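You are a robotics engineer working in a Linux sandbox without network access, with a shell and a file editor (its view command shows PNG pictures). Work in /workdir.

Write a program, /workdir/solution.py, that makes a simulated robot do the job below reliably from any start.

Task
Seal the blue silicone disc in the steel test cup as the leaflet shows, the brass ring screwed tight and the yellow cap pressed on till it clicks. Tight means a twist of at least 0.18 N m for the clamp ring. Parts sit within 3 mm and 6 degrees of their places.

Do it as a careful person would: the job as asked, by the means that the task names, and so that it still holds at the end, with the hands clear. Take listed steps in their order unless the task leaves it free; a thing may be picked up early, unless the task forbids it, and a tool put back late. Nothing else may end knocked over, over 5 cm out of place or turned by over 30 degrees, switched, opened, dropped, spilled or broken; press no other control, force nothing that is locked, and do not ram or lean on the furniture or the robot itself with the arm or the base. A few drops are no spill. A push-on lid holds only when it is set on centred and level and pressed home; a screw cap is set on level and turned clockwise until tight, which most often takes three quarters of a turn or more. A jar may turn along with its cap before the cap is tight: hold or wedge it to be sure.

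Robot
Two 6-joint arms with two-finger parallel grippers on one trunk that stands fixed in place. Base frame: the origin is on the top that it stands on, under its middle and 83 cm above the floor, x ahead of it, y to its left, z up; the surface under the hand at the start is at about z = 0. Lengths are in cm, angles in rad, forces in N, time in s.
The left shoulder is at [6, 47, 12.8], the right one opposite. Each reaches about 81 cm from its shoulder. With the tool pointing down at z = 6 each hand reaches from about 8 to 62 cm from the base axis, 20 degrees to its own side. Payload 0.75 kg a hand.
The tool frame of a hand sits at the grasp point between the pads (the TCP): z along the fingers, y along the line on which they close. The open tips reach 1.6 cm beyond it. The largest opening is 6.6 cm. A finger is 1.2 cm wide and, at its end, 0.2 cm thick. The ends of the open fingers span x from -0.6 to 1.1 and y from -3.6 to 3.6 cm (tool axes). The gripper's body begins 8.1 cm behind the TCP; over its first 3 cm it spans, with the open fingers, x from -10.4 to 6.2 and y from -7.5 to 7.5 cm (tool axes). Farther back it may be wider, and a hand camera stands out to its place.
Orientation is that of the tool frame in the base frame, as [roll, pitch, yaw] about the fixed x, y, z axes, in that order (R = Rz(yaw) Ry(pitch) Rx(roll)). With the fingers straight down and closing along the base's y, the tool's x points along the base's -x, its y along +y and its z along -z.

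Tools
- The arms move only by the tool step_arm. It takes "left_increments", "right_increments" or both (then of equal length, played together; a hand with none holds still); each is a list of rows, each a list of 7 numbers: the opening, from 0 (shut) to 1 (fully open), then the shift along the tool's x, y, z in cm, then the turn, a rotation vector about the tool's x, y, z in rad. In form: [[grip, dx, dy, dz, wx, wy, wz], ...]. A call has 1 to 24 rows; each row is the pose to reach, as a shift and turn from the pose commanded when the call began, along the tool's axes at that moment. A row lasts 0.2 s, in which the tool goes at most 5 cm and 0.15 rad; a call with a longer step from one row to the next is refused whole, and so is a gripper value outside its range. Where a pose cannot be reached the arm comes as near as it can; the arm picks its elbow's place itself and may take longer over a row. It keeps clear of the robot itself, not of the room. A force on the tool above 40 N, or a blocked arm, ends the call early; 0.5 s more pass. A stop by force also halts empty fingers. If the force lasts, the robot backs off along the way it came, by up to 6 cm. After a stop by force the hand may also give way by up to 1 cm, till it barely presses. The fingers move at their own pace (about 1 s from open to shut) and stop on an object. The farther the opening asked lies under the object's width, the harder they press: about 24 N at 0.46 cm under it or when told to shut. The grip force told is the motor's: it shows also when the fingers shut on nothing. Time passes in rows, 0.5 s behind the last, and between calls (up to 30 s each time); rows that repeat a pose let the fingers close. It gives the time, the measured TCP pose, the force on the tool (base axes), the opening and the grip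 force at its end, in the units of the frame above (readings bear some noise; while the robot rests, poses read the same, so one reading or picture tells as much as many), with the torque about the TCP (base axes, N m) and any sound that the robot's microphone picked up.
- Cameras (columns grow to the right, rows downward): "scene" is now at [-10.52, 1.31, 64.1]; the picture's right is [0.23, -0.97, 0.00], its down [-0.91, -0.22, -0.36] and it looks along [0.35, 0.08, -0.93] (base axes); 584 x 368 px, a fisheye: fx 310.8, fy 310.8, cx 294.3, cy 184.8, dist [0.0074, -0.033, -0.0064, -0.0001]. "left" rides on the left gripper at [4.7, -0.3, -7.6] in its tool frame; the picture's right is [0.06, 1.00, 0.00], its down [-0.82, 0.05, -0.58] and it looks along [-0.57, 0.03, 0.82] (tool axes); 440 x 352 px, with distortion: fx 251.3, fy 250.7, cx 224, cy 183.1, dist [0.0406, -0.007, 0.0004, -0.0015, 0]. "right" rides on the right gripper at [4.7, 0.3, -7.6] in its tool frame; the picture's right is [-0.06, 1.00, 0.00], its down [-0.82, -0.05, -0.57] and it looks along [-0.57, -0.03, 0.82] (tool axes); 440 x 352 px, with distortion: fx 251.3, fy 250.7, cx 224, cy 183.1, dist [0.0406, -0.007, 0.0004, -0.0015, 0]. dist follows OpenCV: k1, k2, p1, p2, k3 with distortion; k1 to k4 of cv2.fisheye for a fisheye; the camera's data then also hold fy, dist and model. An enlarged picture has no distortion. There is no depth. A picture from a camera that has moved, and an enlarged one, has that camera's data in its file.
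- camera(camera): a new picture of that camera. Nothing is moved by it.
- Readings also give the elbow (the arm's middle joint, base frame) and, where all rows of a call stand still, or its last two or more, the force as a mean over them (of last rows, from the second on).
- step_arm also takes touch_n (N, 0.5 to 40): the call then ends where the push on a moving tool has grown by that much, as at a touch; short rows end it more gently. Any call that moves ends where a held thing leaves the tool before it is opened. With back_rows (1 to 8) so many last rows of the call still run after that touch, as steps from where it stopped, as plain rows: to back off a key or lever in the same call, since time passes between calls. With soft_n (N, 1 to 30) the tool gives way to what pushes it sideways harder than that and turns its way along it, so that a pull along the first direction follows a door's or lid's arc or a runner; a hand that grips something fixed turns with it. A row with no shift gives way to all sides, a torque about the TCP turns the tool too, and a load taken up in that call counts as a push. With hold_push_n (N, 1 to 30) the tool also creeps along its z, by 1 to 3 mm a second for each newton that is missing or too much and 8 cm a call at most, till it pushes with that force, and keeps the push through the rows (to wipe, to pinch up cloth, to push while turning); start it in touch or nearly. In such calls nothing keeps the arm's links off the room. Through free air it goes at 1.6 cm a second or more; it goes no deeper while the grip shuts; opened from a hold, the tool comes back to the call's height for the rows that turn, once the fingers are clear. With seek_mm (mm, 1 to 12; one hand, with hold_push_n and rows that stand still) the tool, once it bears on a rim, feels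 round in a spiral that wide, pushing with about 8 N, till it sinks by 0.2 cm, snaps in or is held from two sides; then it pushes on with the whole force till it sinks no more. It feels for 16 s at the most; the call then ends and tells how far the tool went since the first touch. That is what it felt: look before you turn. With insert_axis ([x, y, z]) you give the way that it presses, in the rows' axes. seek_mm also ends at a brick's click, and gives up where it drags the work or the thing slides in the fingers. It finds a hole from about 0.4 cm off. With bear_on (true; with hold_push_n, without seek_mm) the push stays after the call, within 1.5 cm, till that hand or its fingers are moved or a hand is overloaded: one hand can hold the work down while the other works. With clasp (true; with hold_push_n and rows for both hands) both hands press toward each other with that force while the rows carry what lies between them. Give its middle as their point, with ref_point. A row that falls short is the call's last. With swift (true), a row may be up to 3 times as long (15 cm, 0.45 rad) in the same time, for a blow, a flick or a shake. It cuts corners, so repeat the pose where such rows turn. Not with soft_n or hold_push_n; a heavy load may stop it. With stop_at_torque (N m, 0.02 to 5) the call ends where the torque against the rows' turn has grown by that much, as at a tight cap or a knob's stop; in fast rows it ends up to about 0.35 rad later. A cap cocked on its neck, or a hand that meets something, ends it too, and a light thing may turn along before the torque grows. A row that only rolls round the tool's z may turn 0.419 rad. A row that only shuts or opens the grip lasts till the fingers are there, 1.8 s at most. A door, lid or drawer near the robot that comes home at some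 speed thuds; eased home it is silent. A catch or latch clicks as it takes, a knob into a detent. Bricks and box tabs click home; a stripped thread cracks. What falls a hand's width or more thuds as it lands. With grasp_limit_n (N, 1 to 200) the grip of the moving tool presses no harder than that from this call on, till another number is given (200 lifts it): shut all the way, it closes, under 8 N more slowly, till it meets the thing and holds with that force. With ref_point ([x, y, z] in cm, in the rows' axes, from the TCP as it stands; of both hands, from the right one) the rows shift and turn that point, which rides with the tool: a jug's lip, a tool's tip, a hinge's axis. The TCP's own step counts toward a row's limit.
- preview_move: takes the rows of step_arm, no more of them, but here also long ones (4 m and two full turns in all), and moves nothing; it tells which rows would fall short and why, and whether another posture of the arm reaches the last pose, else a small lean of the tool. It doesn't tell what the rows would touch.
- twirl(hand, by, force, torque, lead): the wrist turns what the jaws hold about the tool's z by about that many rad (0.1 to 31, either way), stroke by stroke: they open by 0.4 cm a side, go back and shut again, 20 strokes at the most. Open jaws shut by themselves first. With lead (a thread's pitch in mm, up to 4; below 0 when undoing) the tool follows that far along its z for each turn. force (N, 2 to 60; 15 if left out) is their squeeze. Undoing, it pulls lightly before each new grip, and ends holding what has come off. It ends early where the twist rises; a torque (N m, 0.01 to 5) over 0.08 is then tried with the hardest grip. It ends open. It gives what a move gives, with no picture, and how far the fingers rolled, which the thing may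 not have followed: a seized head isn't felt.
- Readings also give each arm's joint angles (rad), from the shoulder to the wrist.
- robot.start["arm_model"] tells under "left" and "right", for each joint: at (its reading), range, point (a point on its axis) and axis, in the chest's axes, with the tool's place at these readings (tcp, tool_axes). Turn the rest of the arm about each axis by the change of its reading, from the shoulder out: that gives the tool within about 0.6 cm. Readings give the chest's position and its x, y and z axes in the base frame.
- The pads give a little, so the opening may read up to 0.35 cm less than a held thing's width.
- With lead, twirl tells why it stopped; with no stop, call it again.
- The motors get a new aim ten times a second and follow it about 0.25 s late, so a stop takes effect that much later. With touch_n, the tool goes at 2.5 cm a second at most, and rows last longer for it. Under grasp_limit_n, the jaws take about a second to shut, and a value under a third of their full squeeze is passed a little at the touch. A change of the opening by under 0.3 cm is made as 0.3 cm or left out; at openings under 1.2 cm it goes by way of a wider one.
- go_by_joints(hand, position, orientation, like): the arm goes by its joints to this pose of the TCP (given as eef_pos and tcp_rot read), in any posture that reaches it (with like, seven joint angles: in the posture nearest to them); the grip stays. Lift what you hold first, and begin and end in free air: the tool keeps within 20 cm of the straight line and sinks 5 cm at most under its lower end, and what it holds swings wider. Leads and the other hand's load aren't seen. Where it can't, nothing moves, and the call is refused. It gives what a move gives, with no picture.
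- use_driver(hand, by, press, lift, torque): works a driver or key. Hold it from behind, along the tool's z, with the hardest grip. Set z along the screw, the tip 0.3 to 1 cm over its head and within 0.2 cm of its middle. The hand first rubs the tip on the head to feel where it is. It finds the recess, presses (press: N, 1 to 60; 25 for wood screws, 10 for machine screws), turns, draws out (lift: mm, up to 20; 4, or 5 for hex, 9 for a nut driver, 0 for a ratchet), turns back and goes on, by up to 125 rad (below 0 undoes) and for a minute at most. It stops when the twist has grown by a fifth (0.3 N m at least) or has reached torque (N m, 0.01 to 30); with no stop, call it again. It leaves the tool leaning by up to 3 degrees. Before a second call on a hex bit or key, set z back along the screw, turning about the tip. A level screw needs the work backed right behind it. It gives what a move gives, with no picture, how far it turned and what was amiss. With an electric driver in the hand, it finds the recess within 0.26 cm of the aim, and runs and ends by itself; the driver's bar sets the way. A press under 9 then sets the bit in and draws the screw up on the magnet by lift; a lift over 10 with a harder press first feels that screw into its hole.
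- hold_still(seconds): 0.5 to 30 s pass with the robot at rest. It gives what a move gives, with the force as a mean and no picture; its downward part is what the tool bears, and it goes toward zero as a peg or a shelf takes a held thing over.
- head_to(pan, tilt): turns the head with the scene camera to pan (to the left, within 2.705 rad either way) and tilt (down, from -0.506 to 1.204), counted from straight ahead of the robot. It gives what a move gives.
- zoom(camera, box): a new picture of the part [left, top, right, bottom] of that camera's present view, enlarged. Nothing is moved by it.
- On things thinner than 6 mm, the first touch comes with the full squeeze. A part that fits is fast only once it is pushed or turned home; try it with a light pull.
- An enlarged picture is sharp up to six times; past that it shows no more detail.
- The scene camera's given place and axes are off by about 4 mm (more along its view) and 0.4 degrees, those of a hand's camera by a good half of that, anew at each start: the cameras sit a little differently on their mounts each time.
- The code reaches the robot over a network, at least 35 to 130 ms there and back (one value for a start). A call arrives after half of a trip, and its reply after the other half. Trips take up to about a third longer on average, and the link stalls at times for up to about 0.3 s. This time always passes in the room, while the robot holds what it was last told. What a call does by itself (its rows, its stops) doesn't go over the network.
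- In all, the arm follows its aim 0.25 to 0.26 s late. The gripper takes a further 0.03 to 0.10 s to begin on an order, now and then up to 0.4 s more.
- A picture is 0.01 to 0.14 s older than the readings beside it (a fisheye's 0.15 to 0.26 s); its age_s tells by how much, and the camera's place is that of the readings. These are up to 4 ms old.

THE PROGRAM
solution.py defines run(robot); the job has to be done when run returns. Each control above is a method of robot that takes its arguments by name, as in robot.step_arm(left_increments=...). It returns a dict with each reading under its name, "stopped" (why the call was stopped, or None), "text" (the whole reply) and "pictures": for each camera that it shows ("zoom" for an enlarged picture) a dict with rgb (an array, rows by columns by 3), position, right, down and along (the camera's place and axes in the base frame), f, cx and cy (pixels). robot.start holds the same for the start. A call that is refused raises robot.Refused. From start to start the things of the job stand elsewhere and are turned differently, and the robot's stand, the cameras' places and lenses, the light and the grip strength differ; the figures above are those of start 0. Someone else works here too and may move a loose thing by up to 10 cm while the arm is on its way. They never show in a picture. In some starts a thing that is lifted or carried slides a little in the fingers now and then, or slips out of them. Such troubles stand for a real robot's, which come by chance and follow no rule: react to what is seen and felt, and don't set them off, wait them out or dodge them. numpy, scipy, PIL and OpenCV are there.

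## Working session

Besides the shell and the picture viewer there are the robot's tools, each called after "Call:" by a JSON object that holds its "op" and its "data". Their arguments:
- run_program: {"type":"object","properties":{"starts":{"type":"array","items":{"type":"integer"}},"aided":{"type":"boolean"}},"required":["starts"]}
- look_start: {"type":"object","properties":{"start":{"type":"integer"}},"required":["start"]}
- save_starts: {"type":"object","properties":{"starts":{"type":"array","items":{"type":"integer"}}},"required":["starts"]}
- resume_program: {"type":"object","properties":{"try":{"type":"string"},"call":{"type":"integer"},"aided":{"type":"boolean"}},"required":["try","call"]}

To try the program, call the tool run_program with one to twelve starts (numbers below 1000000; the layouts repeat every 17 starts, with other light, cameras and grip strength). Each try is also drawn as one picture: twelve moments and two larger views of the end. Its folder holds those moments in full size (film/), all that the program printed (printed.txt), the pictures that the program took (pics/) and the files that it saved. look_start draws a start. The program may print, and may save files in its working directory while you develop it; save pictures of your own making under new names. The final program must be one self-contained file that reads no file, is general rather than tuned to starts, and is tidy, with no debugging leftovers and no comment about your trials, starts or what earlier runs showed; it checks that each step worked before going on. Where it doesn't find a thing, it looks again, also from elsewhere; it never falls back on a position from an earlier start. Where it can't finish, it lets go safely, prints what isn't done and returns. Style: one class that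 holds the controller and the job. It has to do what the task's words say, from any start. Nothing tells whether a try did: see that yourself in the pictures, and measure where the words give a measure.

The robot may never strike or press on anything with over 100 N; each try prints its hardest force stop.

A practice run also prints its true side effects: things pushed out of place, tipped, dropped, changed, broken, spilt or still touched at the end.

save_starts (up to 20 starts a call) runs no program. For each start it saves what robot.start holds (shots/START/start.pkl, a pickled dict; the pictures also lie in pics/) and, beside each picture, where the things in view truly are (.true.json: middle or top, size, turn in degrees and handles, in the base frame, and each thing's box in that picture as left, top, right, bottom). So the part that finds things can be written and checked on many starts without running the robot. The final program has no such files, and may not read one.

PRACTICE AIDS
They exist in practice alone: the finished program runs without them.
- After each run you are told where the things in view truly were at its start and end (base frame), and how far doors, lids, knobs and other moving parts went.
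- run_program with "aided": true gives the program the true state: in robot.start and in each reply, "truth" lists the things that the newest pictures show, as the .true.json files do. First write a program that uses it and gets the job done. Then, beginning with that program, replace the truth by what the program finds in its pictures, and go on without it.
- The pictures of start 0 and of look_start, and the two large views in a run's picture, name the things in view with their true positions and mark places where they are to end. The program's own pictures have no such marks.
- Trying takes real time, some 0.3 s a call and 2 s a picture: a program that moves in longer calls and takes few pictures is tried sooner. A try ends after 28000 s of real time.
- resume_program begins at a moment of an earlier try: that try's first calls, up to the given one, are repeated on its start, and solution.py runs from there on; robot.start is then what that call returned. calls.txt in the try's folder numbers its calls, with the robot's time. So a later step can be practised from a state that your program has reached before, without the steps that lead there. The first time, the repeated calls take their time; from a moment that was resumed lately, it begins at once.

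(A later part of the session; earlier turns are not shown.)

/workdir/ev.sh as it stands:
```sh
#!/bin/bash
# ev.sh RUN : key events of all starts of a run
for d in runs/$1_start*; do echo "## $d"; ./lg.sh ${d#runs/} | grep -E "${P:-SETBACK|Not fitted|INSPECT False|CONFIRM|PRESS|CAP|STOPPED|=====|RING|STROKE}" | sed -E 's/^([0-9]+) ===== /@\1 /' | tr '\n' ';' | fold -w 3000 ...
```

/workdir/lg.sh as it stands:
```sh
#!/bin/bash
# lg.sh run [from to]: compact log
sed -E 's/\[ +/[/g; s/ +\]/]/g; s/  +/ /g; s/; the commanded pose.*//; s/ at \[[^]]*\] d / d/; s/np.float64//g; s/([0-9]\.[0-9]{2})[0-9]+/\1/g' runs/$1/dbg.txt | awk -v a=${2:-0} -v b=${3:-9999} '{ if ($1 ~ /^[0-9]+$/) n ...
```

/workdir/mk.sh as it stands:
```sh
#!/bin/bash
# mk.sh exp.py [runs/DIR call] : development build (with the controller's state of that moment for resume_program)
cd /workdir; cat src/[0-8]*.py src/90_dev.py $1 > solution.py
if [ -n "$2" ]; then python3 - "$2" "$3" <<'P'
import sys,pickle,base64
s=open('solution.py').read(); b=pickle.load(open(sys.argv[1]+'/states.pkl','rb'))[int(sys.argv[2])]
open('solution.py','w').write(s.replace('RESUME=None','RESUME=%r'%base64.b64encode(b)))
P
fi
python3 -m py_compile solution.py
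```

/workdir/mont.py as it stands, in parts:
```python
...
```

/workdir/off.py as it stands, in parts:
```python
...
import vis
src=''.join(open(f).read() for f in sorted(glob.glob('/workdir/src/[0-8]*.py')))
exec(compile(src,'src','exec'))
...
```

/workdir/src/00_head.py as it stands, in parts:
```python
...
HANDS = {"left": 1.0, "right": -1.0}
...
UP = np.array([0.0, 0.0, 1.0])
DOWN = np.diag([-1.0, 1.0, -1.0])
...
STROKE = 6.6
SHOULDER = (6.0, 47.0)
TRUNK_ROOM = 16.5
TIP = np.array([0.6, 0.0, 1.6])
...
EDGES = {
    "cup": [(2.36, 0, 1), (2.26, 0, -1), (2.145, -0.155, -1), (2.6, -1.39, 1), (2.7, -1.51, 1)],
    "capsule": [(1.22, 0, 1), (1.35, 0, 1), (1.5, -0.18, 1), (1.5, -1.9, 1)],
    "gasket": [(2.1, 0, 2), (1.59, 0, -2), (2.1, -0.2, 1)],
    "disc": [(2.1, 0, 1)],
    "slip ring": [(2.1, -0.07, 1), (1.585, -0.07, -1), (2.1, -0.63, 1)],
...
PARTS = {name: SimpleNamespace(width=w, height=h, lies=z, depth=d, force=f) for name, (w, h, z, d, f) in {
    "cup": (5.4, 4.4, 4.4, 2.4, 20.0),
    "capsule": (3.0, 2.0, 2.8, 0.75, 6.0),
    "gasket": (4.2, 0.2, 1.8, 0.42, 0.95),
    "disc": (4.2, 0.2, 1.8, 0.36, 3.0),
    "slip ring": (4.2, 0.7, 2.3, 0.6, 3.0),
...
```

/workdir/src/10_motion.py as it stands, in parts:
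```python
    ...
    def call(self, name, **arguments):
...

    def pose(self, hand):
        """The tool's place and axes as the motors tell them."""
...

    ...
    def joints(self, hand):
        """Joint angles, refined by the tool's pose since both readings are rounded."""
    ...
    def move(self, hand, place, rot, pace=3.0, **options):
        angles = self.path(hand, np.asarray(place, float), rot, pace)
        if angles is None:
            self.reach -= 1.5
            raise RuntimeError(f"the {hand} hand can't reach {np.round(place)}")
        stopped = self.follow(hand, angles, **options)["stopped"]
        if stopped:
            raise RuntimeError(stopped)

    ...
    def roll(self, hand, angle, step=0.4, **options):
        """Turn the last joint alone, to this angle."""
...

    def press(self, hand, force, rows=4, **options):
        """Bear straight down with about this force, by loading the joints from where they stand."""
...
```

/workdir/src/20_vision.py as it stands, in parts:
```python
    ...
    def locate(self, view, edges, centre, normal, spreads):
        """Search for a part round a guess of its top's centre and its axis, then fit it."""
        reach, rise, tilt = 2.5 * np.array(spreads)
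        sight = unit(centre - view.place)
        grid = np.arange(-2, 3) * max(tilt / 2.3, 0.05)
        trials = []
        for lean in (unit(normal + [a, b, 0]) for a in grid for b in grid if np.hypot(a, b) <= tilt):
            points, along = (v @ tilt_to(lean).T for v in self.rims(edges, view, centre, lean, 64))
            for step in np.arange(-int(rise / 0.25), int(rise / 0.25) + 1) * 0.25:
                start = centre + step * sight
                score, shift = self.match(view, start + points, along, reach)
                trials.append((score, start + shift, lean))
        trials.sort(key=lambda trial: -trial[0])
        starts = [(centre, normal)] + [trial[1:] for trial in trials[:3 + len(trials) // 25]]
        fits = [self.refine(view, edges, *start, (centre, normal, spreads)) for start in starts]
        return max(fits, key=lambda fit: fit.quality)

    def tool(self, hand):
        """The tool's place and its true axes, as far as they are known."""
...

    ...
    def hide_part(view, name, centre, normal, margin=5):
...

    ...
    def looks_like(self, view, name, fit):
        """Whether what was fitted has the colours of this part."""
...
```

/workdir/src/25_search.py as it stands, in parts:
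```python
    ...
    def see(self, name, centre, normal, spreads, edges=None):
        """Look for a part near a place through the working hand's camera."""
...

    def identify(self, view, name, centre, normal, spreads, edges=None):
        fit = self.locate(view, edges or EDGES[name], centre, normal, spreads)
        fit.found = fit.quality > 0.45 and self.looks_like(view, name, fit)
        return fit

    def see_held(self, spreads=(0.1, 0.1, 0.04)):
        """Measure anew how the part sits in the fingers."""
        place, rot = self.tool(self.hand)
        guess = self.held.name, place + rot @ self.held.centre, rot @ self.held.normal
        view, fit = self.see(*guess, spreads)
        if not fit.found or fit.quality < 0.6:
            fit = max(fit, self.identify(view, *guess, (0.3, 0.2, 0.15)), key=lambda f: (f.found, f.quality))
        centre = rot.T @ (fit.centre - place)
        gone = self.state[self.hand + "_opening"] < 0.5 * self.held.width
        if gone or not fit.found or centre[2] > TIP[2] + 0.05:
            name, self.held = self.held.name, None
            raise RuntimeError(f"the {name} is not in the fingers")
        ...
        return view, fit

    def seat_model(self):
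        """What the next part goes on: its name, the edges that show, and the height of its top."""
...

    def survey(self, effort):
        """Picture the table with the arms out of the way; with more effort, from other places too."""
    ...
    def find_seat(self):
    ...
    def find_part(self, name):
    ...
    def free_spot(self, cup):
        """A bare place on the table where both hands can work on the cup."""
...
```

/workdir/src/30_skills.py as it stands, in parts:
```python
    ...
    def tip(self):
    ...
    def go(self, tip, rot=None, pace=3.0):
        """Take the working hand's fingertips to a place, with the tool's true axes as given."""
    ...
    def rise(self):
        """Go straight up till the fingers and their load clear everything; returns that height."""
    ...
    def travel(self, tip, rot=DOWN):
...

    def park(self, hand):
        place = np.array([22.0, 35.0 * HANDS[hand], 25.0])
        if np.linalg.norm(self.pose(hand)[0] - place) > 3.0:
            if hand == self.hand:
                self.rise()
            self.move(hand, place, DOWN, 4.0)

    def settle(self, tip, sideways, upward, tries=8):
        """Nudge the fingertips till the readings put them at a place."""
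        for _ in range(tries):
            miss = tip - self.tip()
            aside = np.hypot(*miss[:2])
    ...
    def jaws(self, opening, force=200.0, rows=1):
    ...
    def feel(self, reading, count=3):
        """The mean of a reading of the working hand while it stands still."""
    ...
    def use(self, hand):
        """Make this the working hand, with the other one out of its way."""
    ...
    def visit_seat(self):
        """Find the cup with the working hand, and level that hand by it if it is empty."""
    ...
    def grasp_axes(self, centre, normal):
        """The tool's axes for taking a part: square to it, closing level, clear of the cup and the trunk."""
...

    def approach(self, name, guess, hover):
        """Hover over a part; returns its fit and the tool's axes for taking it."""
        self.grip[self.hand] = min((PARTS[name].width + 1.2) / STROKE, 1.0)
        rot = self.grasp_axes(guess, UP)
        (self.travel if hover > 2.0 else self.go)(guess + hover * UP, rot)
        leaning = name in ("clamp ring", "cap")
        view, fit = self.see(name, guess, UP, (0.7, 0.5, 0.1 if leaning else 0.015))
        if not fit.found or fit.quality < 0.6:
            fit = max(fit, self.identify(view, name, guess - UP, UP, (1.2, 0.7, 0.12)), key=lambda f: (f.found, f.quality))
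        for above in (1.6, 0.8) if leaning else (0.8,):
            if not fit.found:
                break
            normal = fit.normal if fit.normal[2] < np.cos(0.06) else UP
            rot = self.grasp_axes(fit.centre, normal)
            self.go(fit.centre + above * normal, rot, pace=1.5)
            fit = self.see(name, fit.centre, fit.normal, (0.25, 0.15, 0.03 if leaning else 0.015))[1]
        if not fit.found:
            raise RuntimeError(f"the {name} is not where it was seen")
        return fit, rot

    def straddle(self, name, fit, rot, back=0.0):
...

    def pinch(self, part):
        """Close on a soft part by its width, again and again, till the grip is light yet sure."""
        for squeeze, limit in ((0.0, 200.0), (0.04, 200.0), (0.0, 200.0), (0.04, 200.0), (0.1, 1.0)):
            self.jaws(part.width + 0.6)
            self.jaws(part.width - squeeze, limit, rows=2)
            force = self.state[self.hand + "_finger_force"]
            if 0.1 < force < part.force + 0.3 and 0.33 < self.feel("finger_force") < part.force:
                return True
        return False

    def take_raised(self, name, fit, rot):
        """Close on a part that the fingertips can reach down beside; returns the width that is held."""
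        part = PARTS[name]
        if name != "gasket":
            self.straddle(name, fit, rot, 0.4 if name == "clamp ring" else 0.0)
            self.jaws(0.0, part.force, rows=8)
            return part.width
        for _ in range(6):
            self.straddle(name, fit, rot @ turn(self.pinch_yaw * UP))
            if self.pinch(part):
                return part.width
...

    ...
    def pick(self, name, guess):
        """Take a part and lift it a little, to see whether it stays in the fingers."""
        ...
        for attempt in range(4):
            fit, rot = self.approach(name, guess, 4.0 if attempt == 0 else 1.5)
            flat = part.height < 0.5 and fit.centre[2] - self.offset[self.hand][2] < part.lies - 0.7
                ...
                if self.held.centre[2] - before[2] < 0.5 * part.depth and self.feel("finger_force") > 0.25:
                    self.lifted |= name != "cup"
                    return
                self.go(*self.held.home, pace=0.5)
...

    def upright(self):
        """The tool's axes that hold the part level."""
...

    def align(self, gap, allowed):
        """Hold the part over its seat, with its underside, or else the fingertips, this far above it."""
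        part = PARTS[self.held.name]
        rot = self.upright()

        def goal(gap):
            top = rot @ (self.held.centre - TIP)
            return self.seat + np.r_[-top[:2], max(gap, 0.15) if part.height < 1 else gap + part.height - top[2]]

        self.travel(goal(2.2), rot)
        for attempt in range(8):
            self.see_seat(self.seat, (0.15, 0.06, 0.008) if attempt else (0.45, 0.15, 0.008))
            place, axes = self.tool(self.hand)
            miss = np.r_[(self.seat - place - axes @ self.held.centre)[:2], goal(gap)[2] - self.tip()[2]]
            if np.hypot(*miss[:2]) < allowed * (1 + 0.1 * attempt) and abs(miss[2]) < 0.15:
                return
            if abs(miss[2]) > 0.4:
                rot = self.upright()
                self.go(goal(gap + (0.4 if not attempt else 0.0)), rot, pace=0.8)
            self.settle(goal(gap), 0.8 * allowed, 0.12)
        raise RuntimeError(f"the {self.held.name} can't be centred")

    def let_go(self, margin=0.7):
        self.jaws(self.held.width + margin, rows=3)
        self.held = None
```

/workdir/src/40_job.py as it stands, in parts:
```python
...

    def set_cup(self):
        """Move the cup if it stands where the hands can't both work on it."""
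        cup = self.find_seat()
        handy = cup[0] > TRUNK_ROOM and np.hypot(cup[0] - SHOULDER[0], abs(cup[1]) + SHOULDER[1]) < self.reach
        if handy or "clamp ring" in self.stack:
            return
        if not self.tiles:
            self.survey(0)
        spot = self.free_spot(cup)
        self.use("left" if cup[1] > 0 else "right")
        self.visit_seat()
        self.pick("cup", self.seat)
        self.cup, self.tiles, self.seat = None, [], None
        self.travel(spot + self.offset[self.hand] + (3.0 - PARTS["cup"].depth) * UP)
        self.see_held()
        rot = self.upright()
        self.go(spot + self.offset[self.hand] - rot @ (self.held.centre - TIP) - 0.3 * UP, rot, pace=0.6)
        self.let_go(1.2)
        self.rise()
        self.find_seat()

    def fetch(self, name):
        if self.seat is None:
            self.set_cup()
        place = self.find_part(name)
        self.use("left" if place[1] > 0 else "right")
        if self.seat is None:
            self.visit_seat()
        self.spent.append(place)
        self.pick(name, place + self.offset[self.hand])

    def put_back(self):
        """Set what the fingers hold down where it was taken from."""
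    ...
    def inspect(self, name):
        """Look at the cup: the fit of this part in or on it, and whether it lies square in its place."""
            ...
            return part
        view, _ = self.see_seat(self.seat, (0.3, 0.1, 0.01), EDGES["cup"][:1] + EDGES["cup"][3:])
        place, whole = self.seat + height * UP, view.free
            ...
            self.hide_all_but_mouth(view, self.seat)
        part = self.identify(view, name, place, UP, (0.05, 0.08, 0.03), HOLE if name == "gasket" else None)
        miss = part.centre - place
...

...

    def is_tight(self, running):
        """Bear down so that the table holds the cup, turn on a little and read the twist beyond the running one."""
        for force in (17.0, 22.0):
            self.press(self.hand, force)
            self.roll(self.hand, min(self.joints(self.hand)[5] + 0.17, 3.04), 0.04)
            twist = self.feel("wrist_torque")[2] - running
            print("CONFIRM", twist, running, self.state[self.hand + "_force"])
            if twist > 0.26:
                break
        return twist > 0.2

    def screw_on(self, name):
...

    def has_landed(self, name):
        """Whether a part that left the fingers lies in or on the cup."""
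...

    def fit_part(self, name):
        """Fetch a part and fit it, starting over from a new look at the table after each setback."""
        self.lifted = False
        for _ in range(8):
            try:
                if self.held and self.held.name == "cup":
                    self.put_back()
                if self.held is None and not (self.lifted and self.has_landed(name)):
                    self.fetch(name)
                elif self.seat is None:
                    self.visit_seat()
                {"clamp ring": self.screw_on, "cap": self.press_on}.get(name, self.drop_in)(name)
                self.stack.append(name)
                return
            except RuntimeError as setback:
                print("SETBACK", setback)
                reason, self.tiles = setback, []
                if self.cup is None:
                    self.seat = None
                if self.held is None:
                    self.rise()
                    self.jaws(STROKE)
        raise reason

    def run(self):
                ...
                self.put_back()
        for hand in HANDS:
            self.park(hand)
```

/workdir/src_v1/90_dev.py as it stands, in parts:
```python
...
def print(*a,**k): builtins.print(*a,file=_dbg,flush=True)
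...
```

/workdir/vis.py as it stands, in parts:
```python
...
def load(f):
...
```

```bash
cd /workdir
cat > ed.py <<'E'
import glob
def sub(a,b,n=1):
    hit=[f for f in sorted(glob.glob('/workdir/src/*.py')) if a in open(f).read()]
    assert len(hit)==1,(hit,a[:80]); s=open(hit[0]).read(); assert n!=1 or s.count(a)==1,('many',a[:80]); open(hit[0],'w').write(s.replace(a,b))
def method(name,text):
    """replace a whole method of Job"""
    import re
    for f in sorted(glob.glob('/workdir/src/[0-8]*.py')):
        s=open(f).read(); m=re.search(r'(    @staticmethod\n)?    def %s\(.*?(?=\n    (def |@|# ---)|\Z)'%name,s,re.S)
        if m:
            t=text.strip('\n')+'\n' if text else ''
            s=s[:m.start()]+t+s[m.end()+(0 if text else 1):]
            if m.end()==len(m.string) and not f.endswith('40_job.py'): s=s.rstrip('\n')+'\n\n'
            open(f,'w').write(s); return
    raise KeyError(name)
E
python3 - <<'P'
from ed import *
sub('''        grid = np.arange(-2, 3) * max(tilt / 2.3, 0.05)
''','''        grid = np.arange(-5, 6) * np.clip(tilt / 2.3, 0.05, 0.1)
''')
sub('trials[:3 + len(trials) // 25]','trials[:min(3 + len(trials) // 25, 16)]')
method('identify','''
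    def identify(self, view, name, centre, normal, spreads, edges=None):
        if edges is None:
            edges = self.seat_model()[1] if name == "cup" else EDGES[name]
        fit = self.locate(view, edges, centre, normal, spreads)
        fit.found = fit.quality > 0.45 and self.looks_like(view, name, fit)
        return fit

    def search(self, name, centre, normal, spreads, wider):
        """Look for a part near a place, and farther round it if it doesn't show well there."""
        view, fit = self.see(name, centre, normal, spreads)
        if not fit.found or fit.quality < 0.6:
            fit = max(fit, self.identify(view, name, centre, normal, wider), key=lambda f: (f.found, f.quality))
        return view, fit
''')
sub('''        guess = self.held.name, place + rot @ self.held.centre, rot @ self.held.normal
        view, fit = self.see(*guess, spreads)
        if not fit.found or fit.quality < 0.6:
            fit = max(fit, self.identify(view, *guess, (0.3, 0.2, 0.15)), key=lambda f: (f.found, f.quality))
''','''        view, fit = self.search(self.held.name, place + rot @ self.held.centre, rot @ self.held.normal,
                                spreads, (0.3, 0.2, 0.15))
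''')
method('see_seat','''
    def see_seat(self, guess, spreads, edges=None, least=0.65):
        """Find what the next part goes on, past what the fingers hold; a glimpse (least) only confirms it."""
        name = self.seat_model()[0]
        if self.held:
            view, held = self.see_held()
            self.hide_part(view, self.held.name, held.centre, held.normal)
            fit = self.identify(view, name, guess, UP, spreads)
            if fit.seen < 0.15 or fit.quality < 0.65:
                fit.centre = guess
            fit.found = fit.quality > least or least < 0.5 and fit.seen < 0.12
        else:
            view, fit = self.see(name, guess, UP, spreads, edges)
        if not fit.found or fit.normal[2] < np.cos(0.17):
            self.cup = self.seat = None
            raise RuntimeError(f"the {name} is not where it was seen")
        self.seat = fit.centre
        return view, fit
''')
sub('''        for hand in HANDS:
            self.park(hand)
        self.call("head_to"''','''        if self.held and effort:
            self.put_back()
        for hand in HANDS:
            self.park(hand)
        self.call("head_to"''')
method('park','''
    def park(self, hand):
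        """Take a hand out of the scene camera's way; one that holds a part stays low."""
        place = np.array([22.0, 35.0 * HANDS[hand], 25.0])
        if hand == self.hand and self.held:
            self.travel(np.r_[self.held.home[0][:2], self.rise()], self.upright())
        elif np.linalg.norm(self.pose(hand)[0] - place) > 3.0:
            if hand == self.hand:
                self.rise()
            self.move(hand, place, DOWN, 4.0)
''')
method('approach','''
    def approach(self, name, guess, hover):
        """Hover over a part; returns its fit and the tool's axes for taking it."""
        self.grip[self.hand] = min((PARTS[name].width + 1.2) / STROKE, 1.0)
        rot = self.grasp_axes(guess, UP)
        (self.travel if hover > 3.0 else self.go)(guess + hover * UP, rot)
        leaning = name in ("clamp ring", "cap")
        fit = self.search(name, guess, UP, (0.7, 0.5, 0.1 if leaning else 0.015), (1.2, 0.8, 0.18))[1]
        leaning |= fit.normal[2] < np.cos(0.06)
        for above in (1.6, 0.8) if leaning else (0.8,):
            if not fit.found:
                break
            normal = fit.normal if fit.normal[2] < np.cos(0.06) else UP
            rot = self.grasp_axes(fit.centre, normal)
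            self.go(fit.centre + above * normal, rot, pace=1.5)
            fit = self.search(name, fit.centre, fit.normal, (0.25, 0.15, 0.03 if leaning else 0.015), (0.4, 0.3, 0.1))[1]
        if not fit.found:
            raise RuntimeError(f"the {name} is not where it was seen")
        return fit, rot
''')
sub('4.0 if attempt == 0 else 1.5','4.0 if attempt == 0 else 2.5')
method('pinch','''
    def pinch(self, part):
        """Close on a soft part by its width, again where that nearly did it, till the grip is light yet sure."""
        for squeeze, limit, near in ((0.0, 200.0, (0.15, 3.0)), (0.1, 1.0, (0.0, 1.5))):
            misses = 0
            for _ in range(6):
                self.jaws(part.width + 0.6)
                self.jaws(part.width - squeeze, limit, rows=2)
                force = self.state[self.hand + "_finger_force"]
                if 0.15 < force < part.force + 0.3 and 0.35 < self.feel("finger_force") < part.force:
                    return True
                misses += not near[0] <= force <= near[1]
                if misses > (squeeze == 0):
                    break
        return False
''')
sub('for _ in range(6):\n            self.straddle','for _ in range(10):\n            self.straddle')
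sub('0.42, 0.95)','0.42, 1.0)')
sub('''        self.travel(goal(2.2), rot)
        for attempt in range(8):
            self.see_seat(self.seat, (0.15, 0.06, 0.008) if attempt else (0.45, 0.15, 0.008))
''','''        if part.width > 3.5 and part.height > 1.0:
            self.travel(goal(2.2) + [1.5, 0.0, 0.0], rot)
            self.see_seat(self.seat, (0.45, 0.15, 0.008))
            self.go(goal(1.5), rot, pace=1.0)
        else:
            self.travel(goal(2.2), rot)
            self.see_seat(self.seat, (0.45, 0.15, 0.008))
            self.go(goal(gap + 0.4), rot, pace=0.8)
        for attempt in range(8):
            self.settle(goal(gap) if attempt else self.tip(), 0.8 * allowed, 0.12)
            self.see_seat(self.seat, (0.15, 0.06, 0.008), least=0.25)
''')
method('align','''
    def align(self, gap, allowed):
        """Hold the part over its seat, with its underside, or else the fingertips, this far above it."""
        part = PARTS[self.held.name]
        rot = self.upright()

        def goal(gap):
            top = rot @ (self.held.centre - TIP)
            return self.seat + np.r_[-top[:2], max(gap, 0.15) if part.height < 1 else gap + part.height - top[2]]

        covering = self.held.name in ("clamp ring", "cap")
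        self.travel(goal(2.2) + [1.5 * covering, 0.0, 0.0], rot)
        self.see_seat(self.seat, (0.45, 0.15, 0.008))
        rot = self.upright()
        if covering:
            self.go(goal(1.8), rot, pace=1.0)
            self.see_seat(self.seat, (0.15, 0.06, 0.008), least=0.25)
        self.go(goal(gap + 0.4), rot, pace=0.8)
        for attempt in range(8):
            self.settle(goal(gap), 0.8 * allowed, 0.12)
            self.see_seat(self.seat, (0.15, 0.06, 0.008), least=0.25)
            miss = goal(gap) - self.tip()
            place, axes = self.tool(self.hand)
            miss[:2] = (self.seat - place - axes @ self.held.centre)[:2]
            if np.hypot(*miss[:2]) < allowed * (1 + 0.1 * attempt) and abs(miss[2]) < 0.15:
                return
            rot = axes
        raise RuntimeError(f"the {self.held.name} can't be centred")
''')
method('set_cup','''
    def set_cup(self):
        """Find the cup, and move it if it stands where the hands can't both work on it."""
        cup = self.find_seat()
        if cup[0] > TRUNK_ROOM and np.hypot(cup[0] - SHOULDER[0], abs(cup[1]) + SHOULDER[1]) < self.reach:
            return
        if self.held:
            self.put_back()
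            self.survey(0)
        spot = self.free_spot(cup)
        self.use("left" if cup[1] > 0 else "right")
        try:
            self.visit_seat()
            self.pick(self.seat_model()[0], self.seat)
            spot += self.offset[self.hand]
            self.travel(spot + (self.tip()[2] - self.seat[2] + 2.5) * UP)
            self.see_held()
            rot = self.upright()
            self.go(spot - rot @ (self.held.centre - TIP) - 0.3 * UP, rot, pace=0.6)
        except RuntimeError:
            if self.held:
                self.put_back()
            raise
        finally:
            self.cup, self.seat, self.tiles = None, None, []
        self.let_go(1.2)
        self.find_seat()
''')
method('fetch','''
    def fetch(self, name):
        place = self.find_part(name)
        self.use("left" if place[1] > 0 else "right")
        if self.seat is None:
            self.visit_seat()
        self.spent.append(place)
        self.pick(name, place + self.offset[self.hand])
        self.lifted = True
''')
sub('''                    self.lifted |= name != "cup"
''','')
method('has_landed','')
method('fit_part','''
    def fit_part(self, name):
        """Fetch a part and fit it; after a setback, find out where the cup and the part are, and go on from there."""
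        self.lifted = False
        for _ in range(10):
            try:
                if self.held:
                    self.see_held()
                if self.cup is None:
                    self.set_cup()
                if self.lifted and self.seat is None:
                    self.visit_seat()
                if not self.held and not (self.lifted and self.inspect(name).found):
                    self.fetch(name)
                {"clamp ring": self.screw_on, "cap": self.press_on}.get(name, self.drop_in)(name)
                self.stack.append(name)
                return
            except RuntimeError as setback:
                print("SETBACK", setback)
                reason, self.tiles = setback, []
                if self.held is None:
                    self.jaws(STROKE)
        raise reason
''')
sub('''            self.reach -= 1.5
''','''            self.reach -= 1.5
            self.cup = self.seat = None
''')
method('is_tight','''
    def is_tight(self, running):
        """Bear down so that the table holds the cup, turn on a little and read the twist beyond the running one."""
        twists = []
        for force in (17.0, 22.0):
            self.press(self.hand, force)
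            self.roll(self.hand, min(self.joints(self.hand)[5] + 0.17, 3.04), 0.04)
            twists.append(self.feel("wrist_torque")[2] - running)
            print("CONFIRM", twists[-1], running, self.state[self.hand + "_force"])
        return max(twists) > 0.21
''')
P
./mk.sh none.py
```

```text
(no output)
```

Call:
{"op": "run_program", "data": {"starts": [18,20,21,23,24,26], "aided": true}}

```text
start 18: the program ran to its end; ended at 935 s after 599 calls; force stops 0; side effects: none; picture: runs/046_start18/film.png
truly, at the start (base frame, cm): test cup middle [22.9, -5.2, 2.2], turned -177.0 degrees; desiccant capsule middle [30.1, 24.3, 1.8], turned -97.0 degrees; flat gasket middle [22.6, 25.2, 1.7], turned -97.0 degrees; silicone disc middle [21.6, 17.3, 1.7], turned -97.0 degrees; flat gasket middle [29.1, 16.4, 1.7], turned -97.0 degrees; slip ring middle [21.5, -15.6, 2.0], turned -97.0 degrees; clamp ring middle [27.8, -20.3, 2.0], turned -98.0 degrees; dust cap middle [14.8, -29.0, 1.0], turned -149.0 degrees; parts board middle [24.0, -19.9, 0.9], turned -97.0 degrees; parts board middle [25.1, 20.9, 0.9], turned -97.0 degrees; table sign middle [54.0, 28.0, 5.5], turned -174.0 degrees; sealed button tin middle [23.5, -42.5, 1.7], turned -97.0 degrees; sealed pad case middle [32.2, -42.5, 1.6], turned -86.0 degrees; parts board middle [27.0, -42.5, 0.4], turned -90.0 degrees; leaflet middle [67.3, -6.1, 13.3], turned -102.0 degrees
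truly, at the end (base frame, cm): test cup middle [23.4, -5.0, 2.2], turned 3.0 degrees; desiccant capsule middle [23.5, -5.1, 2.0], turned 79.0 degrees; flat gasket middle [23.4, -5.0, 3.8], turned 80.0 degrees; silicone disc middle [23.3, -5.0, 3.6], turned 81.0 degrees; flat gasket middle [23.4, -5.1, 3.4], turned 72.0 degrees; clamp ring middle [23.4, -5.0, 4.6], turned 53.0 degrees; dust cap middle [22.4, -10.5, 1.2], turned -129.0 degrees; sealed button tin middle [23.5, -42.5, 1.7], turned -97.0 degrees; parts board middle [27.0, -42.5, 0.4], turned -90.0 degrees; sealed pad case middle [32.2, -42.5, 1.6], turned -86.0 degrees; parts board middle [25.1, 20.9, 0.9], turned -97.0 degrees; parts board middle [24.0, -19.9, 0.9], turned -97.0 degrees; rubber strip middle [35.0, 60.0, 1.9], turned 180.0 degrees; parts board middle [35.0, 60.5, 0.8], turned 180.0 degrees; table sign middle [54.0, 28.0, 5.5], turned -174.0 degrees
truly, parts that move: sixth island drawer slides from 0 (shut) to 360 (open) mm: 0 at the start, 0 to 0 on the way, 0 at the end

start 20: the program ran to its end; ended at 775 s after 627 calls; force stops 0; side effects: none; picture: runs/046_start20/film.png
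truly, at the start (base frame, cm): test cup middle [11.7, 12.3, 2.2], turned -98.0 degrees; desiccant capsule middle [30.0, 17.7, 1.8], turned -88.0 degrees; flat gasket middle [22.5, 17.5, 1.7], turned -88.0 degrees; silicone disc middle [22.7, 9.5, 1.7], turned -88.0 degrees; flat gasket middle [30.2, 9.7, 1.7], turned -88.0 degrees; slip ring middle [18.0, -15.9, 2.0], turned -100.0 degrees; clamp ring middle [29.6, -29.9, 1.6], turned 29.0 degrees; dust cap middle [10.3, 2.2, 0.6], turned -56.0 degrees; parts board middle [25.6, 13.6, 0.9], turned -88.0 degrees; table sign middle [54.0, 28.0, 5.5], turned -174.0 degrees; parts board middle [20.2, -20.4, 0.9], turned -100.0 degrees; wiring chart middle [65.0, 42.7, 17.6], turned 180.0 degrees; sealed button tin middle [23.5, -42.5, 1.7], turned -97.0 degrees; sealed pad case middle [32.2, -42.5, 1.6], turned -86.0 degrees; parts board middle [27.0, -42.5, 0.4], turned -90.0 degrees; rubber strip middle [35.0, 60.0, 1.9], turned 180.0 degrees
truly, at the end (base frame, cm): test cup middle [19.1, -2.8, 2.2], turned -98.0 degrees; desiccant capsule middle [19.0, -2.7, 2.0], turned -89.0 degrees; flat gasket middle [19.1, -2.8, 3.8], turned -106.0 degrees; silicone disc middle [19.1, -2.8, 3.6], turned -89.0 degrees; flat gasket middle [19.1, -2.9, 3.4], turned -95.0 degrees; slip ring middle [17.9, -16.0, 2.0], turned -101.0 degrees; clamp ring middle [29.6, -29.9, 1.6], turned 29.0 degrees; dust cap middle [10.3, 2.2, 0.6], turned -56.0 degrees; sealed button tin middle [23.5, -42.5, 1.7], turned -97.0 degrees; parts board middle [27.0, -42.5, 0.4], turned -90.0 degrees; sealed pad case middle [32.2, -42.5, 1.6], turned -86.0 degrees; parts board middle [20.2, -20.4, 0.9], turned -100.0 degrees; parts board middle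 [25.6, 13.4, 0.9], turned -88.0 degrees; rubber strip middle [35.0, 60.0, 1.9], turned 180.0 degrees; parts board middle [35.0, 60.5, 0.8], turned 180.0 degrees; table sign middle [54.0, 28.0, 5.5], turned -174.0 degrees
truly, parts that move: sixth island drawer slides from 0 (shut) to 360 (open) mm: 0 at the start, 0 to 0 on the way, 0 at the end

start 21: the program ran to its end; ended at 862 s after 388 calls; force stops 0; side effects: none; picture: runs/046_start21/film.png
truly, at the start (base frame, cm): test cup middle [24.9, 4.6, 2.2], turned -5.0 degrees; desiccant capsule middle [28.3, 28.9, 1.8], turned -68.0 degrees; flat gasket middle [21.3, 26.1, 1.7], turned -68.0 degrees; silicone disc middle [24.3, 18.6, 1.7], turned -68.0 degrees; flat gasket middle [31.3, 21.4, 1.7], turned -68.0 degrees; slip ring middle [14.8, -14.3, 2.0], turned -99.0 degrees; clamp ring middle [40.0, -28.8, 1.2], turned 58.0 degrees; dust cap middle [15.0, 2.3, 0.6], turned 91.0 degrees; parts board middle [25.6, 23.5, 0.9], turned -68.0 degrees; table sign middle [54.0, 28.0, 5.5], turned -174.0 degrees; parts board middle [17.2, -18.7, 0.9], turned -99.0 degrees; leaflet middle [67.1, -8.5, 13.3], turned -104.0 degrees; wiring chart middle [65.0, 42.8, 17.6], turned -180.0 degrees; sealed pad case middle [32.2, -42.5, 1.6], turned -86.0 degrees; parts board middle [27.0, -42.5, 0.4], turned -90.0 degrees; sealed button tin middle [23.5, -42.5, 1.7], turned -97.0 degrees
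truly, at the end (base frame, cm): test cup middle [24.9, 4.6, 2.2], turned -5.0 degrees; desiccant capsule middle [25.0, 4.5, 2.0], turned -70.0 degrees; flat gasket middle [21.3, 26.1, 1.7], turned -68.0 degrees; silicone disc middle [24.3, 18.6, 1.7], turned -68.0 degrees; flat gasket middle [31.3, 21.4, 1.7], turned -68.0 degrees; slip ring middle [14.8, -14.3, 2.0], turned -99.0 degrees; clamp ring middle [40.0, -28.8, 1.2], turned 58.0 degrees; dust cap middle [15.0, 2.3, 0.6], turned 91.0 degrees; sealed button tin middle [23.5, -42.5, 1.7], turned -97.0 degrees; parts board middle [27.0, -42.5, 0.4], turned -90.0 degrees; sealed pad case middle [32.2, -42.5, 1.6], turned -86.0 degrees; parts board middle [25.6, 23.5, 0.9], turned -68.0 degrees; parts board middle [17.2, -18.7, 0.9], turned -99.0 degrees; rubber strip middle [35.0, 60.0, 1.9], turned -180.0 degrees; parts board middle [35.0, 60.5, 0.8], turned -180.0 degrees; table sign middle [54.0, 28.0, 5.5], turned -174.0 degrees
truly, parts that move: sixth island drawer slides from 0 (shut) to 360 (open) mm: 0 at the start, 0 to 0 on the way, 0 at the end

start 23: the program ran to its end; ended at 852 s after 690 calls; force stops 0; side effects: none; picture: runs/046_start23/film.png
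truly, at the start (base frame, cm): test cup middle [21.6, -0.3, 2.2], turned 150.0 degrees; desiccant capsule middle [30.0, 21.3, 1.8], turned -77.0 degrees; flat gasket middle [22.7, 19.6, 1.7], turned -77.0 degrees; silicone disc middle [24.5, 11.9, 1.7], turned -77.0 degrees; flat gasket middle [31.8, 13.6, 1.7], turned -77.0 degrees; slip ring middle [16.7, -14.3, 2.0], turned -90.0 degrees; clamp ring middle [33.3, -25.2, 1.2], turned -86.0 degrees; dust cap middle [13.5, -26.2, 1.4], turned -4.0 degrees; parts board middle [19.7, -18.3, 0.9], turned -90.0 degrees; parts board middle [26.5, 16.4, 0.9], turned -77.0 degrees; table sign middle [54.0, 28.0, 5.5], turned -174.0 degrees; sealed pad case middle [32.2, -42.5, 1.6], turned -86.0 degrees; parts board middle [27.0, -42.5, 0.4], turned -90.0 degrees; sealed button tin middle [23.5, -42.5, 1.7], turned -97.0 degrees; leaflet middle [73.7, -2.9, 13.3], turned -97.0 degrees
truly, at the end (base frame, cm): test cup middle [18.6, -1.2, 2.2], turned 150.0 degrees; desiccant capsule middle [18.5, -1.3, 2.0], turned -75.0 degrees; flat gasket middle [18.5, -1.2, 3.8], turned -82.0 degrees; silicone disc middle [18.6, -1.2, 3.6], turned -77.0 degrees; flat gasket middle [18.5, -1.2, 3.4], turned -70.0 degrees; slip ring middle [18.5, -1.1, 4.2], turned -90.0 degrees; clamp ring middle [21.2, -3.6, 3.1], turned -104.0 degrees; dust cap middle [13.5, -26.2, 1.4], turned -4.0 degrees; sealed button tin middle [23.5, -42.5, 1.7], turned -97.0 degrees; parts board middle [27.0, -42.5, 0.4], turned -90.0 degrees; sealed pad case middle [32.2, -42.5, 1.6], turned -86.0 degrees; parts board middle [19.7, -18.3, 0.9], turned -90.0 degrees; parts board middle [26.5, 16.3, 0.9], turned -77.0 degrees; rubber strip middle [35.0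, 60.0, 1.9], turned 180.0 degrees; parts board middle [35.0, 60.5, 0.8], turned 180.0 degrees; table sign middle [54.0, 28.0, 5.5], turned -174.0 degrees
truly, parts that move: sixth island drawer slides from 0 (shut) to 360 (open) mm: 0 at the start, 0 to 0 on the way, 0 at the end

start 24: the program crashed; ended at 707 s after 505 calls; force stops 0; side effects: none; picture: runs/046_start24/film.png
truly, at the start (base frame, cm): test cup middle [24.4, -5.4, 2.2], turned -154.0 degrees; desiccant capsule middle [30.5, 18.8, 1.8], turned -114.0 degrees; flat gasket middle [23.6, 22.0, 1.7], turned -114.0 degrees; silicone disc middle [20.3, 14.7, 1.7], turned -114.0 degrees; flat gasket middle [27.1, 11.6, 1.7], turned -114.0 degrees; slip ring middle [19.8, -17.6, 2.0], turned -90.0 degrees; clamp ring middle [36.7, -20.9, 1.2], turned -99.0 degrees; dust cap middle [11.3, -30.6, 0.6], turned -172.0 degrees; parts board middle [22.8, -21.6, 0.9], turned -90.0 degrees; parts board middle [24.7, 17.1, 0.9], turned -114.0 degrees; sealed pad case middle [32.2, -42.5, 1.6], turned -86.0 degrees; table sign middle [54.0, 28.0, 5.5], turned -174.0 degrees; leaflet middle [65.0, -11.3, 13.3], turned -106.0 degrees; sealed button tin middle [23.5, -42.5, 1.7], turned -97.0 degrees; parts board middle [27.0, -42.5, 0.4], turned -90.0 degrees
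truly, at the end (base frame, cm): test cup middle [22.9, 2.3, 2.2], turned 57.0 degrees; desiccant capsule middle [22.9, 2.4, 2.0], turned 102.0 degrees; flat gasket middle [23.0, 2.4, 3.8], turned 92.0 degrees; silicone disc middle [22.9, 2.3, 3.6], turned 99.0 degrees; flat gasket middle [23.0, 2.4, 3.4], turned 87.0 degrees; slip ring middle [22.9, 2.3, 4.2], turned 36.0 degrees; clamp ring middle [22.9, 2.3, 4.6], turned 106.0 degrees; dust cap middle [11.3, -30.6, 0.6], turned -172.0 degrees; parts board middle [24.7, 17.0, 0.9], turned -114.0 degrees; parts board middle [22.8, -21.6, 0.9], turned -90.0 degrees; sixth island drawer middle [8.2, -16.0, -17.1], slid to 0.0 (shut 0.0, open 36.0); rubber strip middle [35.0, 60.0, 1.9], turned 180.0 degrees; parts board middle [35.0, 60.5, 0.8], turned 180.0 degrees; table sign middle [54.0, 28.0, 5.5], turned -174.0 degrees; leaflet middle [65.0, -11.3, 13.3], turned -106.0 degrees
truly, parts that move: sixth island drawer slides from 0 (shut) to 360 (open) mm: 0 at the start, 0 to 0 on the way, 0 at the end
Traceback (most recent call last):
  File "solution.py", line 1157, in run
    try: main(j)
         ~~~~^^^
  File "solution.py", line 1159, in main
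    def main(j): j.run()
                 ~~~~~^^
  File "solution.py", line 1104, in run
    self.park(hand)
    ~~~~~~~~~^^^^^^
  File "solution.py", line 695, in park
    self.move(hand, place, DOWN, 4.0)
    ~~~~~~~~~^^^^^^^^^^^^^^^^^^^^^^^^
  File "solution.py", line 248, in move
    raise RuntimeError(f"the {hand} hand can't reach {np.round(place)}")
RuntimeError: the right hand can't reach [ 22. -35.  25.]

start 26: the simulator could not run this start; take another
```

```bash
cd /workdir; sed -i 's/|RING|STROKE//' ev.sh; ./ev.sh 046
```

```text
## runs/046_start18
@0 capsule;@40 gasket;138 STOPPED stopped in row 2 (left hand): the held thing left the tool;@162 disc;@193 gasket;@244 slip ring;SETBACK the slip ring is not where it was seen;SETBACK the slip ring is not in the fingers;@302 clamp ring;SETBACK the cup is not where it was seen;SETBACK the cup is not where it was seen;SETBACK the cup is not where it was seen;SETBACK the cup is not where it was seen;356 STOPPED stopped in row 4 (right hand): the held thing left the tool;SETBACK stopped in row 4 (right hand): the held thing left the tool;SETBACK the clamp ring is not in the fingers;456 STOPPED stopped in row 19 (right hand): the torque grew by the amount asked;CONFIRM 0.23 0.08 [1.3, 1.0, 24.8];CONFIRM 0.30 0.08 [-1.0, -1.4, 32.4];@475 cap;SETBACK the cap is not where it was seen;SETBACK the cap is not where it was seen;512 STOPPED stopped in row 17 (right hand): the held thing left the tool;SETBACK stopped in row 17 (right hand): the held thing left the tool;SETBACK the cap is not in the fingers;SETBACK the cap is not where it was seen;SETBACK the cap is not where it was seen;SETBACK the cap is not where it was seen;SETBACK the cap is not where it was seen;SETBACK the cap is not where it was seen;SETBACK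 the cap is not where it was seen;Not fitted: cap (the cap is not where it was seen).;
## runs/046_start20
@0 capsule;@64 gasket;@133 disc;@158 gasket;201 STOPPED stopped in row 2 (left hand): the held thing left the tool;@457 slip ring;SETBACK the slip ring is not where it was seen;SETBACK the slip ring is not between the fingers;SETBACK the slip ring is not between the fingers;SETBACK the slip ring is not between the fingers;SETBACK the slip ring is not between the fingers;SETBACK the slip ring is not between the fingers;SETBACK the slip ring is not where it was seen;SETBACK the slip ring is not between the fingers;SETBACK the slip ring is not between the fingers;SETBACK the slip ring is not where it was seen;Not fitted: slip ring, clamp ring, cap (the slip ring is not where it was seen).;
## runs/046_start21
@0 capsule;INSPECT False 0.87;INSPECT False 0.76;INSPECT False 0.78;SETBACK the capsule doesn't lie in its place;INSPECT False 0.78;INSPECT False 0.77;INSPECT False 0.78;INSPECT False 0.76;SETBACK the capsule doesn't lie in its place;INSPECT False 0.84;INSPECT False 0.81;INSPECT False 0.77;INSPECT False 0.79;SETBACK the capsule doesn't lie in its place;INSPECT False 0.75;INSPECT False 0.87;INSPECT False 0.81;INSPECT False 0.81;SETBACK the capsule doesn't lie in its place;INSPECT False 0.76;INSPECT False 0.76;INSPECT False 0.77;INSPECT False 0.86;SETBACK the capsule doesn't lie in its place;INSPECT False 0.78;INSPECT False 0.79;INSPECT False 0.80;INSPECT False 0.79;SETBACK the capsule doesn't lie in its place;INSPECT False 0.77;INSPECT False 0.81;INSPECT False 0.81;INSPECT False 0.77;SETBACK the capsule doesn't lie in its place;INSPECT False 0.83;INSPECT False 0.77;INSPECT False 0.77;INSPECT False 0.80;SETBACK the capsule doesn't lie in its place;INSPECT False 0.76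;INSPECT False 0.76;INSPECT False 0.78;INSPECT False 0.76;SETBACK the capsule doesn't lie in its place;INSPECT False 0.76;INSPECT False 0.80;INSPECT False 0.85;INSPECT False 0.84;SETBACK the capsule doesn't lie in its place;Not fitted: capsule, gasket, disc, gasket, slip ring, clamp ring, cap (the capsule doesn't lie in its place).;
## runs/046_start23
@0 capsule;SETBACK the cup is not where it was seen;@82 gasket;151 STOPPED stopped in row 5 (left hand): the held thing left the tool;SETBACK stopped in row 5 (left hand): the held thing left the tool;SETBACK the gasket is not in the fingers;@194 disc;@225 gasket;@272 slip ring;@320 clamp ring;336 STOPPED stopped in row 17 (right hand): the held thing left the tool;SETBACK stopped in row 17 (right hand): the held thing left the tool;SETBACK the clamp ring is not in the fingers;SETBACK the clamp ring is nowhere to be seen;SETBACK the clamp ring is nowhere to be seen;SETBACK the clamp ring is nowhere to be seen;SETBACK the clamp ring is nowhere to be seen;SETBACK the clamp ring is nowhere to be seen;SETBACK the clamp ring is nowhere to be seen;SETBACK the clamp ring is nowhere to be seen;SETBACK the clamp ring is nowhere to be seen;Not fitted: clamp ring, cap (the clamp ring is nowhere to be seen).;
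## runs/046_start24
@0 capsule;SETBACK the cup is not where it was seen;@46 gasket;@80 disc;@106 gasket;@221 slip ring;SETBACK the slip ring is not in the fingers;@270 clamp ring;SETBACK the cup is not where it was seen;404 STOPPED stopped in row 5 (right hand): the torque grew by the amount asked;CONFIRM 0.12 0.10 [1.8, 4.3, 25.5];CONFIRM 0.19 0.10 [-2.8, -3.4, 29.4];429 STOPPED stopped in row 3 (right hand): the torque grew by the amount asked;CONFIRM 0.09 0.10 [-2.5, -3.6, 23.7];CONFIRM 0.11 0.10 [-1.6, -1.7, 31.0];455 STOPPED stopped in row 3 (right hand): the torque grew by the amount asked;CONFIRM 0.07 0.10 [-2.7, -5.8, 22.6];CONFIRM 0.13 0.10 [-2.0, -2.8, 29.8];479 STOPPED stopped in row 4 (right hand): the torque grew by the amount asked;CONFIRM 0.10 0.10 [-1.7, -3.2, 22.6];CONFIRM 0.22 0.10 [0.9, 3.6, 31.7];SETBACK the right hand can't reach [23. 2. 10.];SETBACK the right hand can't reach [22. -35. 25.];SETBACK the right hand can't reach [22. -35. 25.];SETBACK the right hand can't reach [22. -35. 25.];SETBACK the right hand can't reach [22. -35. 25.];SETBACK the right hand can't reach [22. -35. 25.];SETBACK the right hand can't reach [22. -35. 25.];SETBACK the right hand can't reach [22. -35. 25.];SETBACK the right hand can't reach [22. -35. 25.];Not fitted: clamp ring, cap (the right hand can't reach [22. -35. 25.]).;
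```

```bash
cd /workdir; cat > sl.py <<'E'
import pickle,sys,glob,numpy as np
for d in sorted(sum([glob.glob('runs/%s_start*'%r) for r in sys.argv[1:]],[])):
    try: L=pickle.load(open(d+'/log.pkl','rb'))
    except: continue
    for k,e in enumerate(L):
        r=e['r']
        if 'left the tool' in (r.get('stopped') or ''):
            h='left' if 'left_increments' in e['kw'] else 'right'
            j=k-1
            while not ('grasp_limit_n' in L[j]['kw']): j-=1
            p=[x['r'] for x in L[:k] if 'time' in x['r'] and h+'_eef_pos' in x['r']][-1]
            print(d[5:],e['n'],h,'w',L[j]['r'][h+'_opening'],'t since grip %.0f'%(r['time']-L[j]['r']['time']),'from',L[j]['r'][h+'_eef_pos'],'call start',p[h+'_eef_pos'],'end',r[h+'_eef_pos'],r[h+'_opening'],r.get('heard'))
E
python3 sl.py 040 045 046; R=runs/046; python3 mont.py pics/a.png 3 1 $(ls ${R}_start18/v5*_cap.jpg | tail -1) $(ls ${R}_start20/v*_slip.jpg | sed -n '3p;8p') $(ls ${R}_start21/v*_caps.jpg | sed -n '7p') $(ls ${R}_start23/v3*_clam.jpg | tail -1) $(ls ${R}_start18/v3*_cup.jpg | sed -n 2p)
```

```text
045_start17 248 left w 4.13 t since grip 3 from [31.34, 5.55, 2.69] call start [31.34, 5.55, 2.69] end [31.3, 5.59, 3.25] 4.09 None
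045_start17 253 left w 4.13 t since grip 13 from [31.34, 5.55, 2.69] call start [18.22, -6.02, 5.97] end [18.2, -5.92, 5.75] 4.06 None
045_start22 247 right w 4.13 t since grip 6 from [23.64, -14.38, 3.08] call start [23.59, -14.49, 3.52] end [23.53, -14.45, 7.78] 2.83 None
045_start22 329 right w 3.79 t since grip 36 from [29.79, -30.06, 3.39] call start [21.65, -35.07, 25.18] end [20.58, -2.9, 11.9] 0.0 None
045_start28 209 right w 3.78 t since grip 11 from [43.93, -29.64, 3.27] call start [43.72, -29.76, 9.47] end [30.48, -16.21, 9.97] 0.0 None
046_start18 138 left w 4.75 t since grip 1 from [29.34, 15.78, 2.93] call start [29.34, 15.78, 2.93] end [29.35, 15.83, 2.94] 4.07 None
046_start18 356 right w 3.78 t since grip 44 from [27.59, -17.48, 3.99] call start [27.65, -17.52, 9.72] end [26.8, -13.31, 10.26] 0.0 None
046_start18 512 right w 4.54 t since grip 12 from [15.06, -29.25, 2.54] call start [14.94, -29.51, 9.92] end [23.77, -5.26, 9.88] 2.45 None
046_start20 201 left w 4.84 t since grip 1 from [22.92, 17.1, 3.04] call start [22.92, 17.1, 3.04] end [22.92, 17.09, 3.04] 4.03 None
046_start23 151 left w 4.16 t since grip 4 from [32.29, 13.06, 2.83] call start [32.3, 13.05, 2.85] end [32.37, 12.83, 3.36] 4.06 None
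046_start23 336 right w 3.78 t since grip 12 from [33.4, -25.41, 3.33] call start [33.3, -25.48, 9.76] end [21.0, -2.77, 10.16] 0.0 None
```

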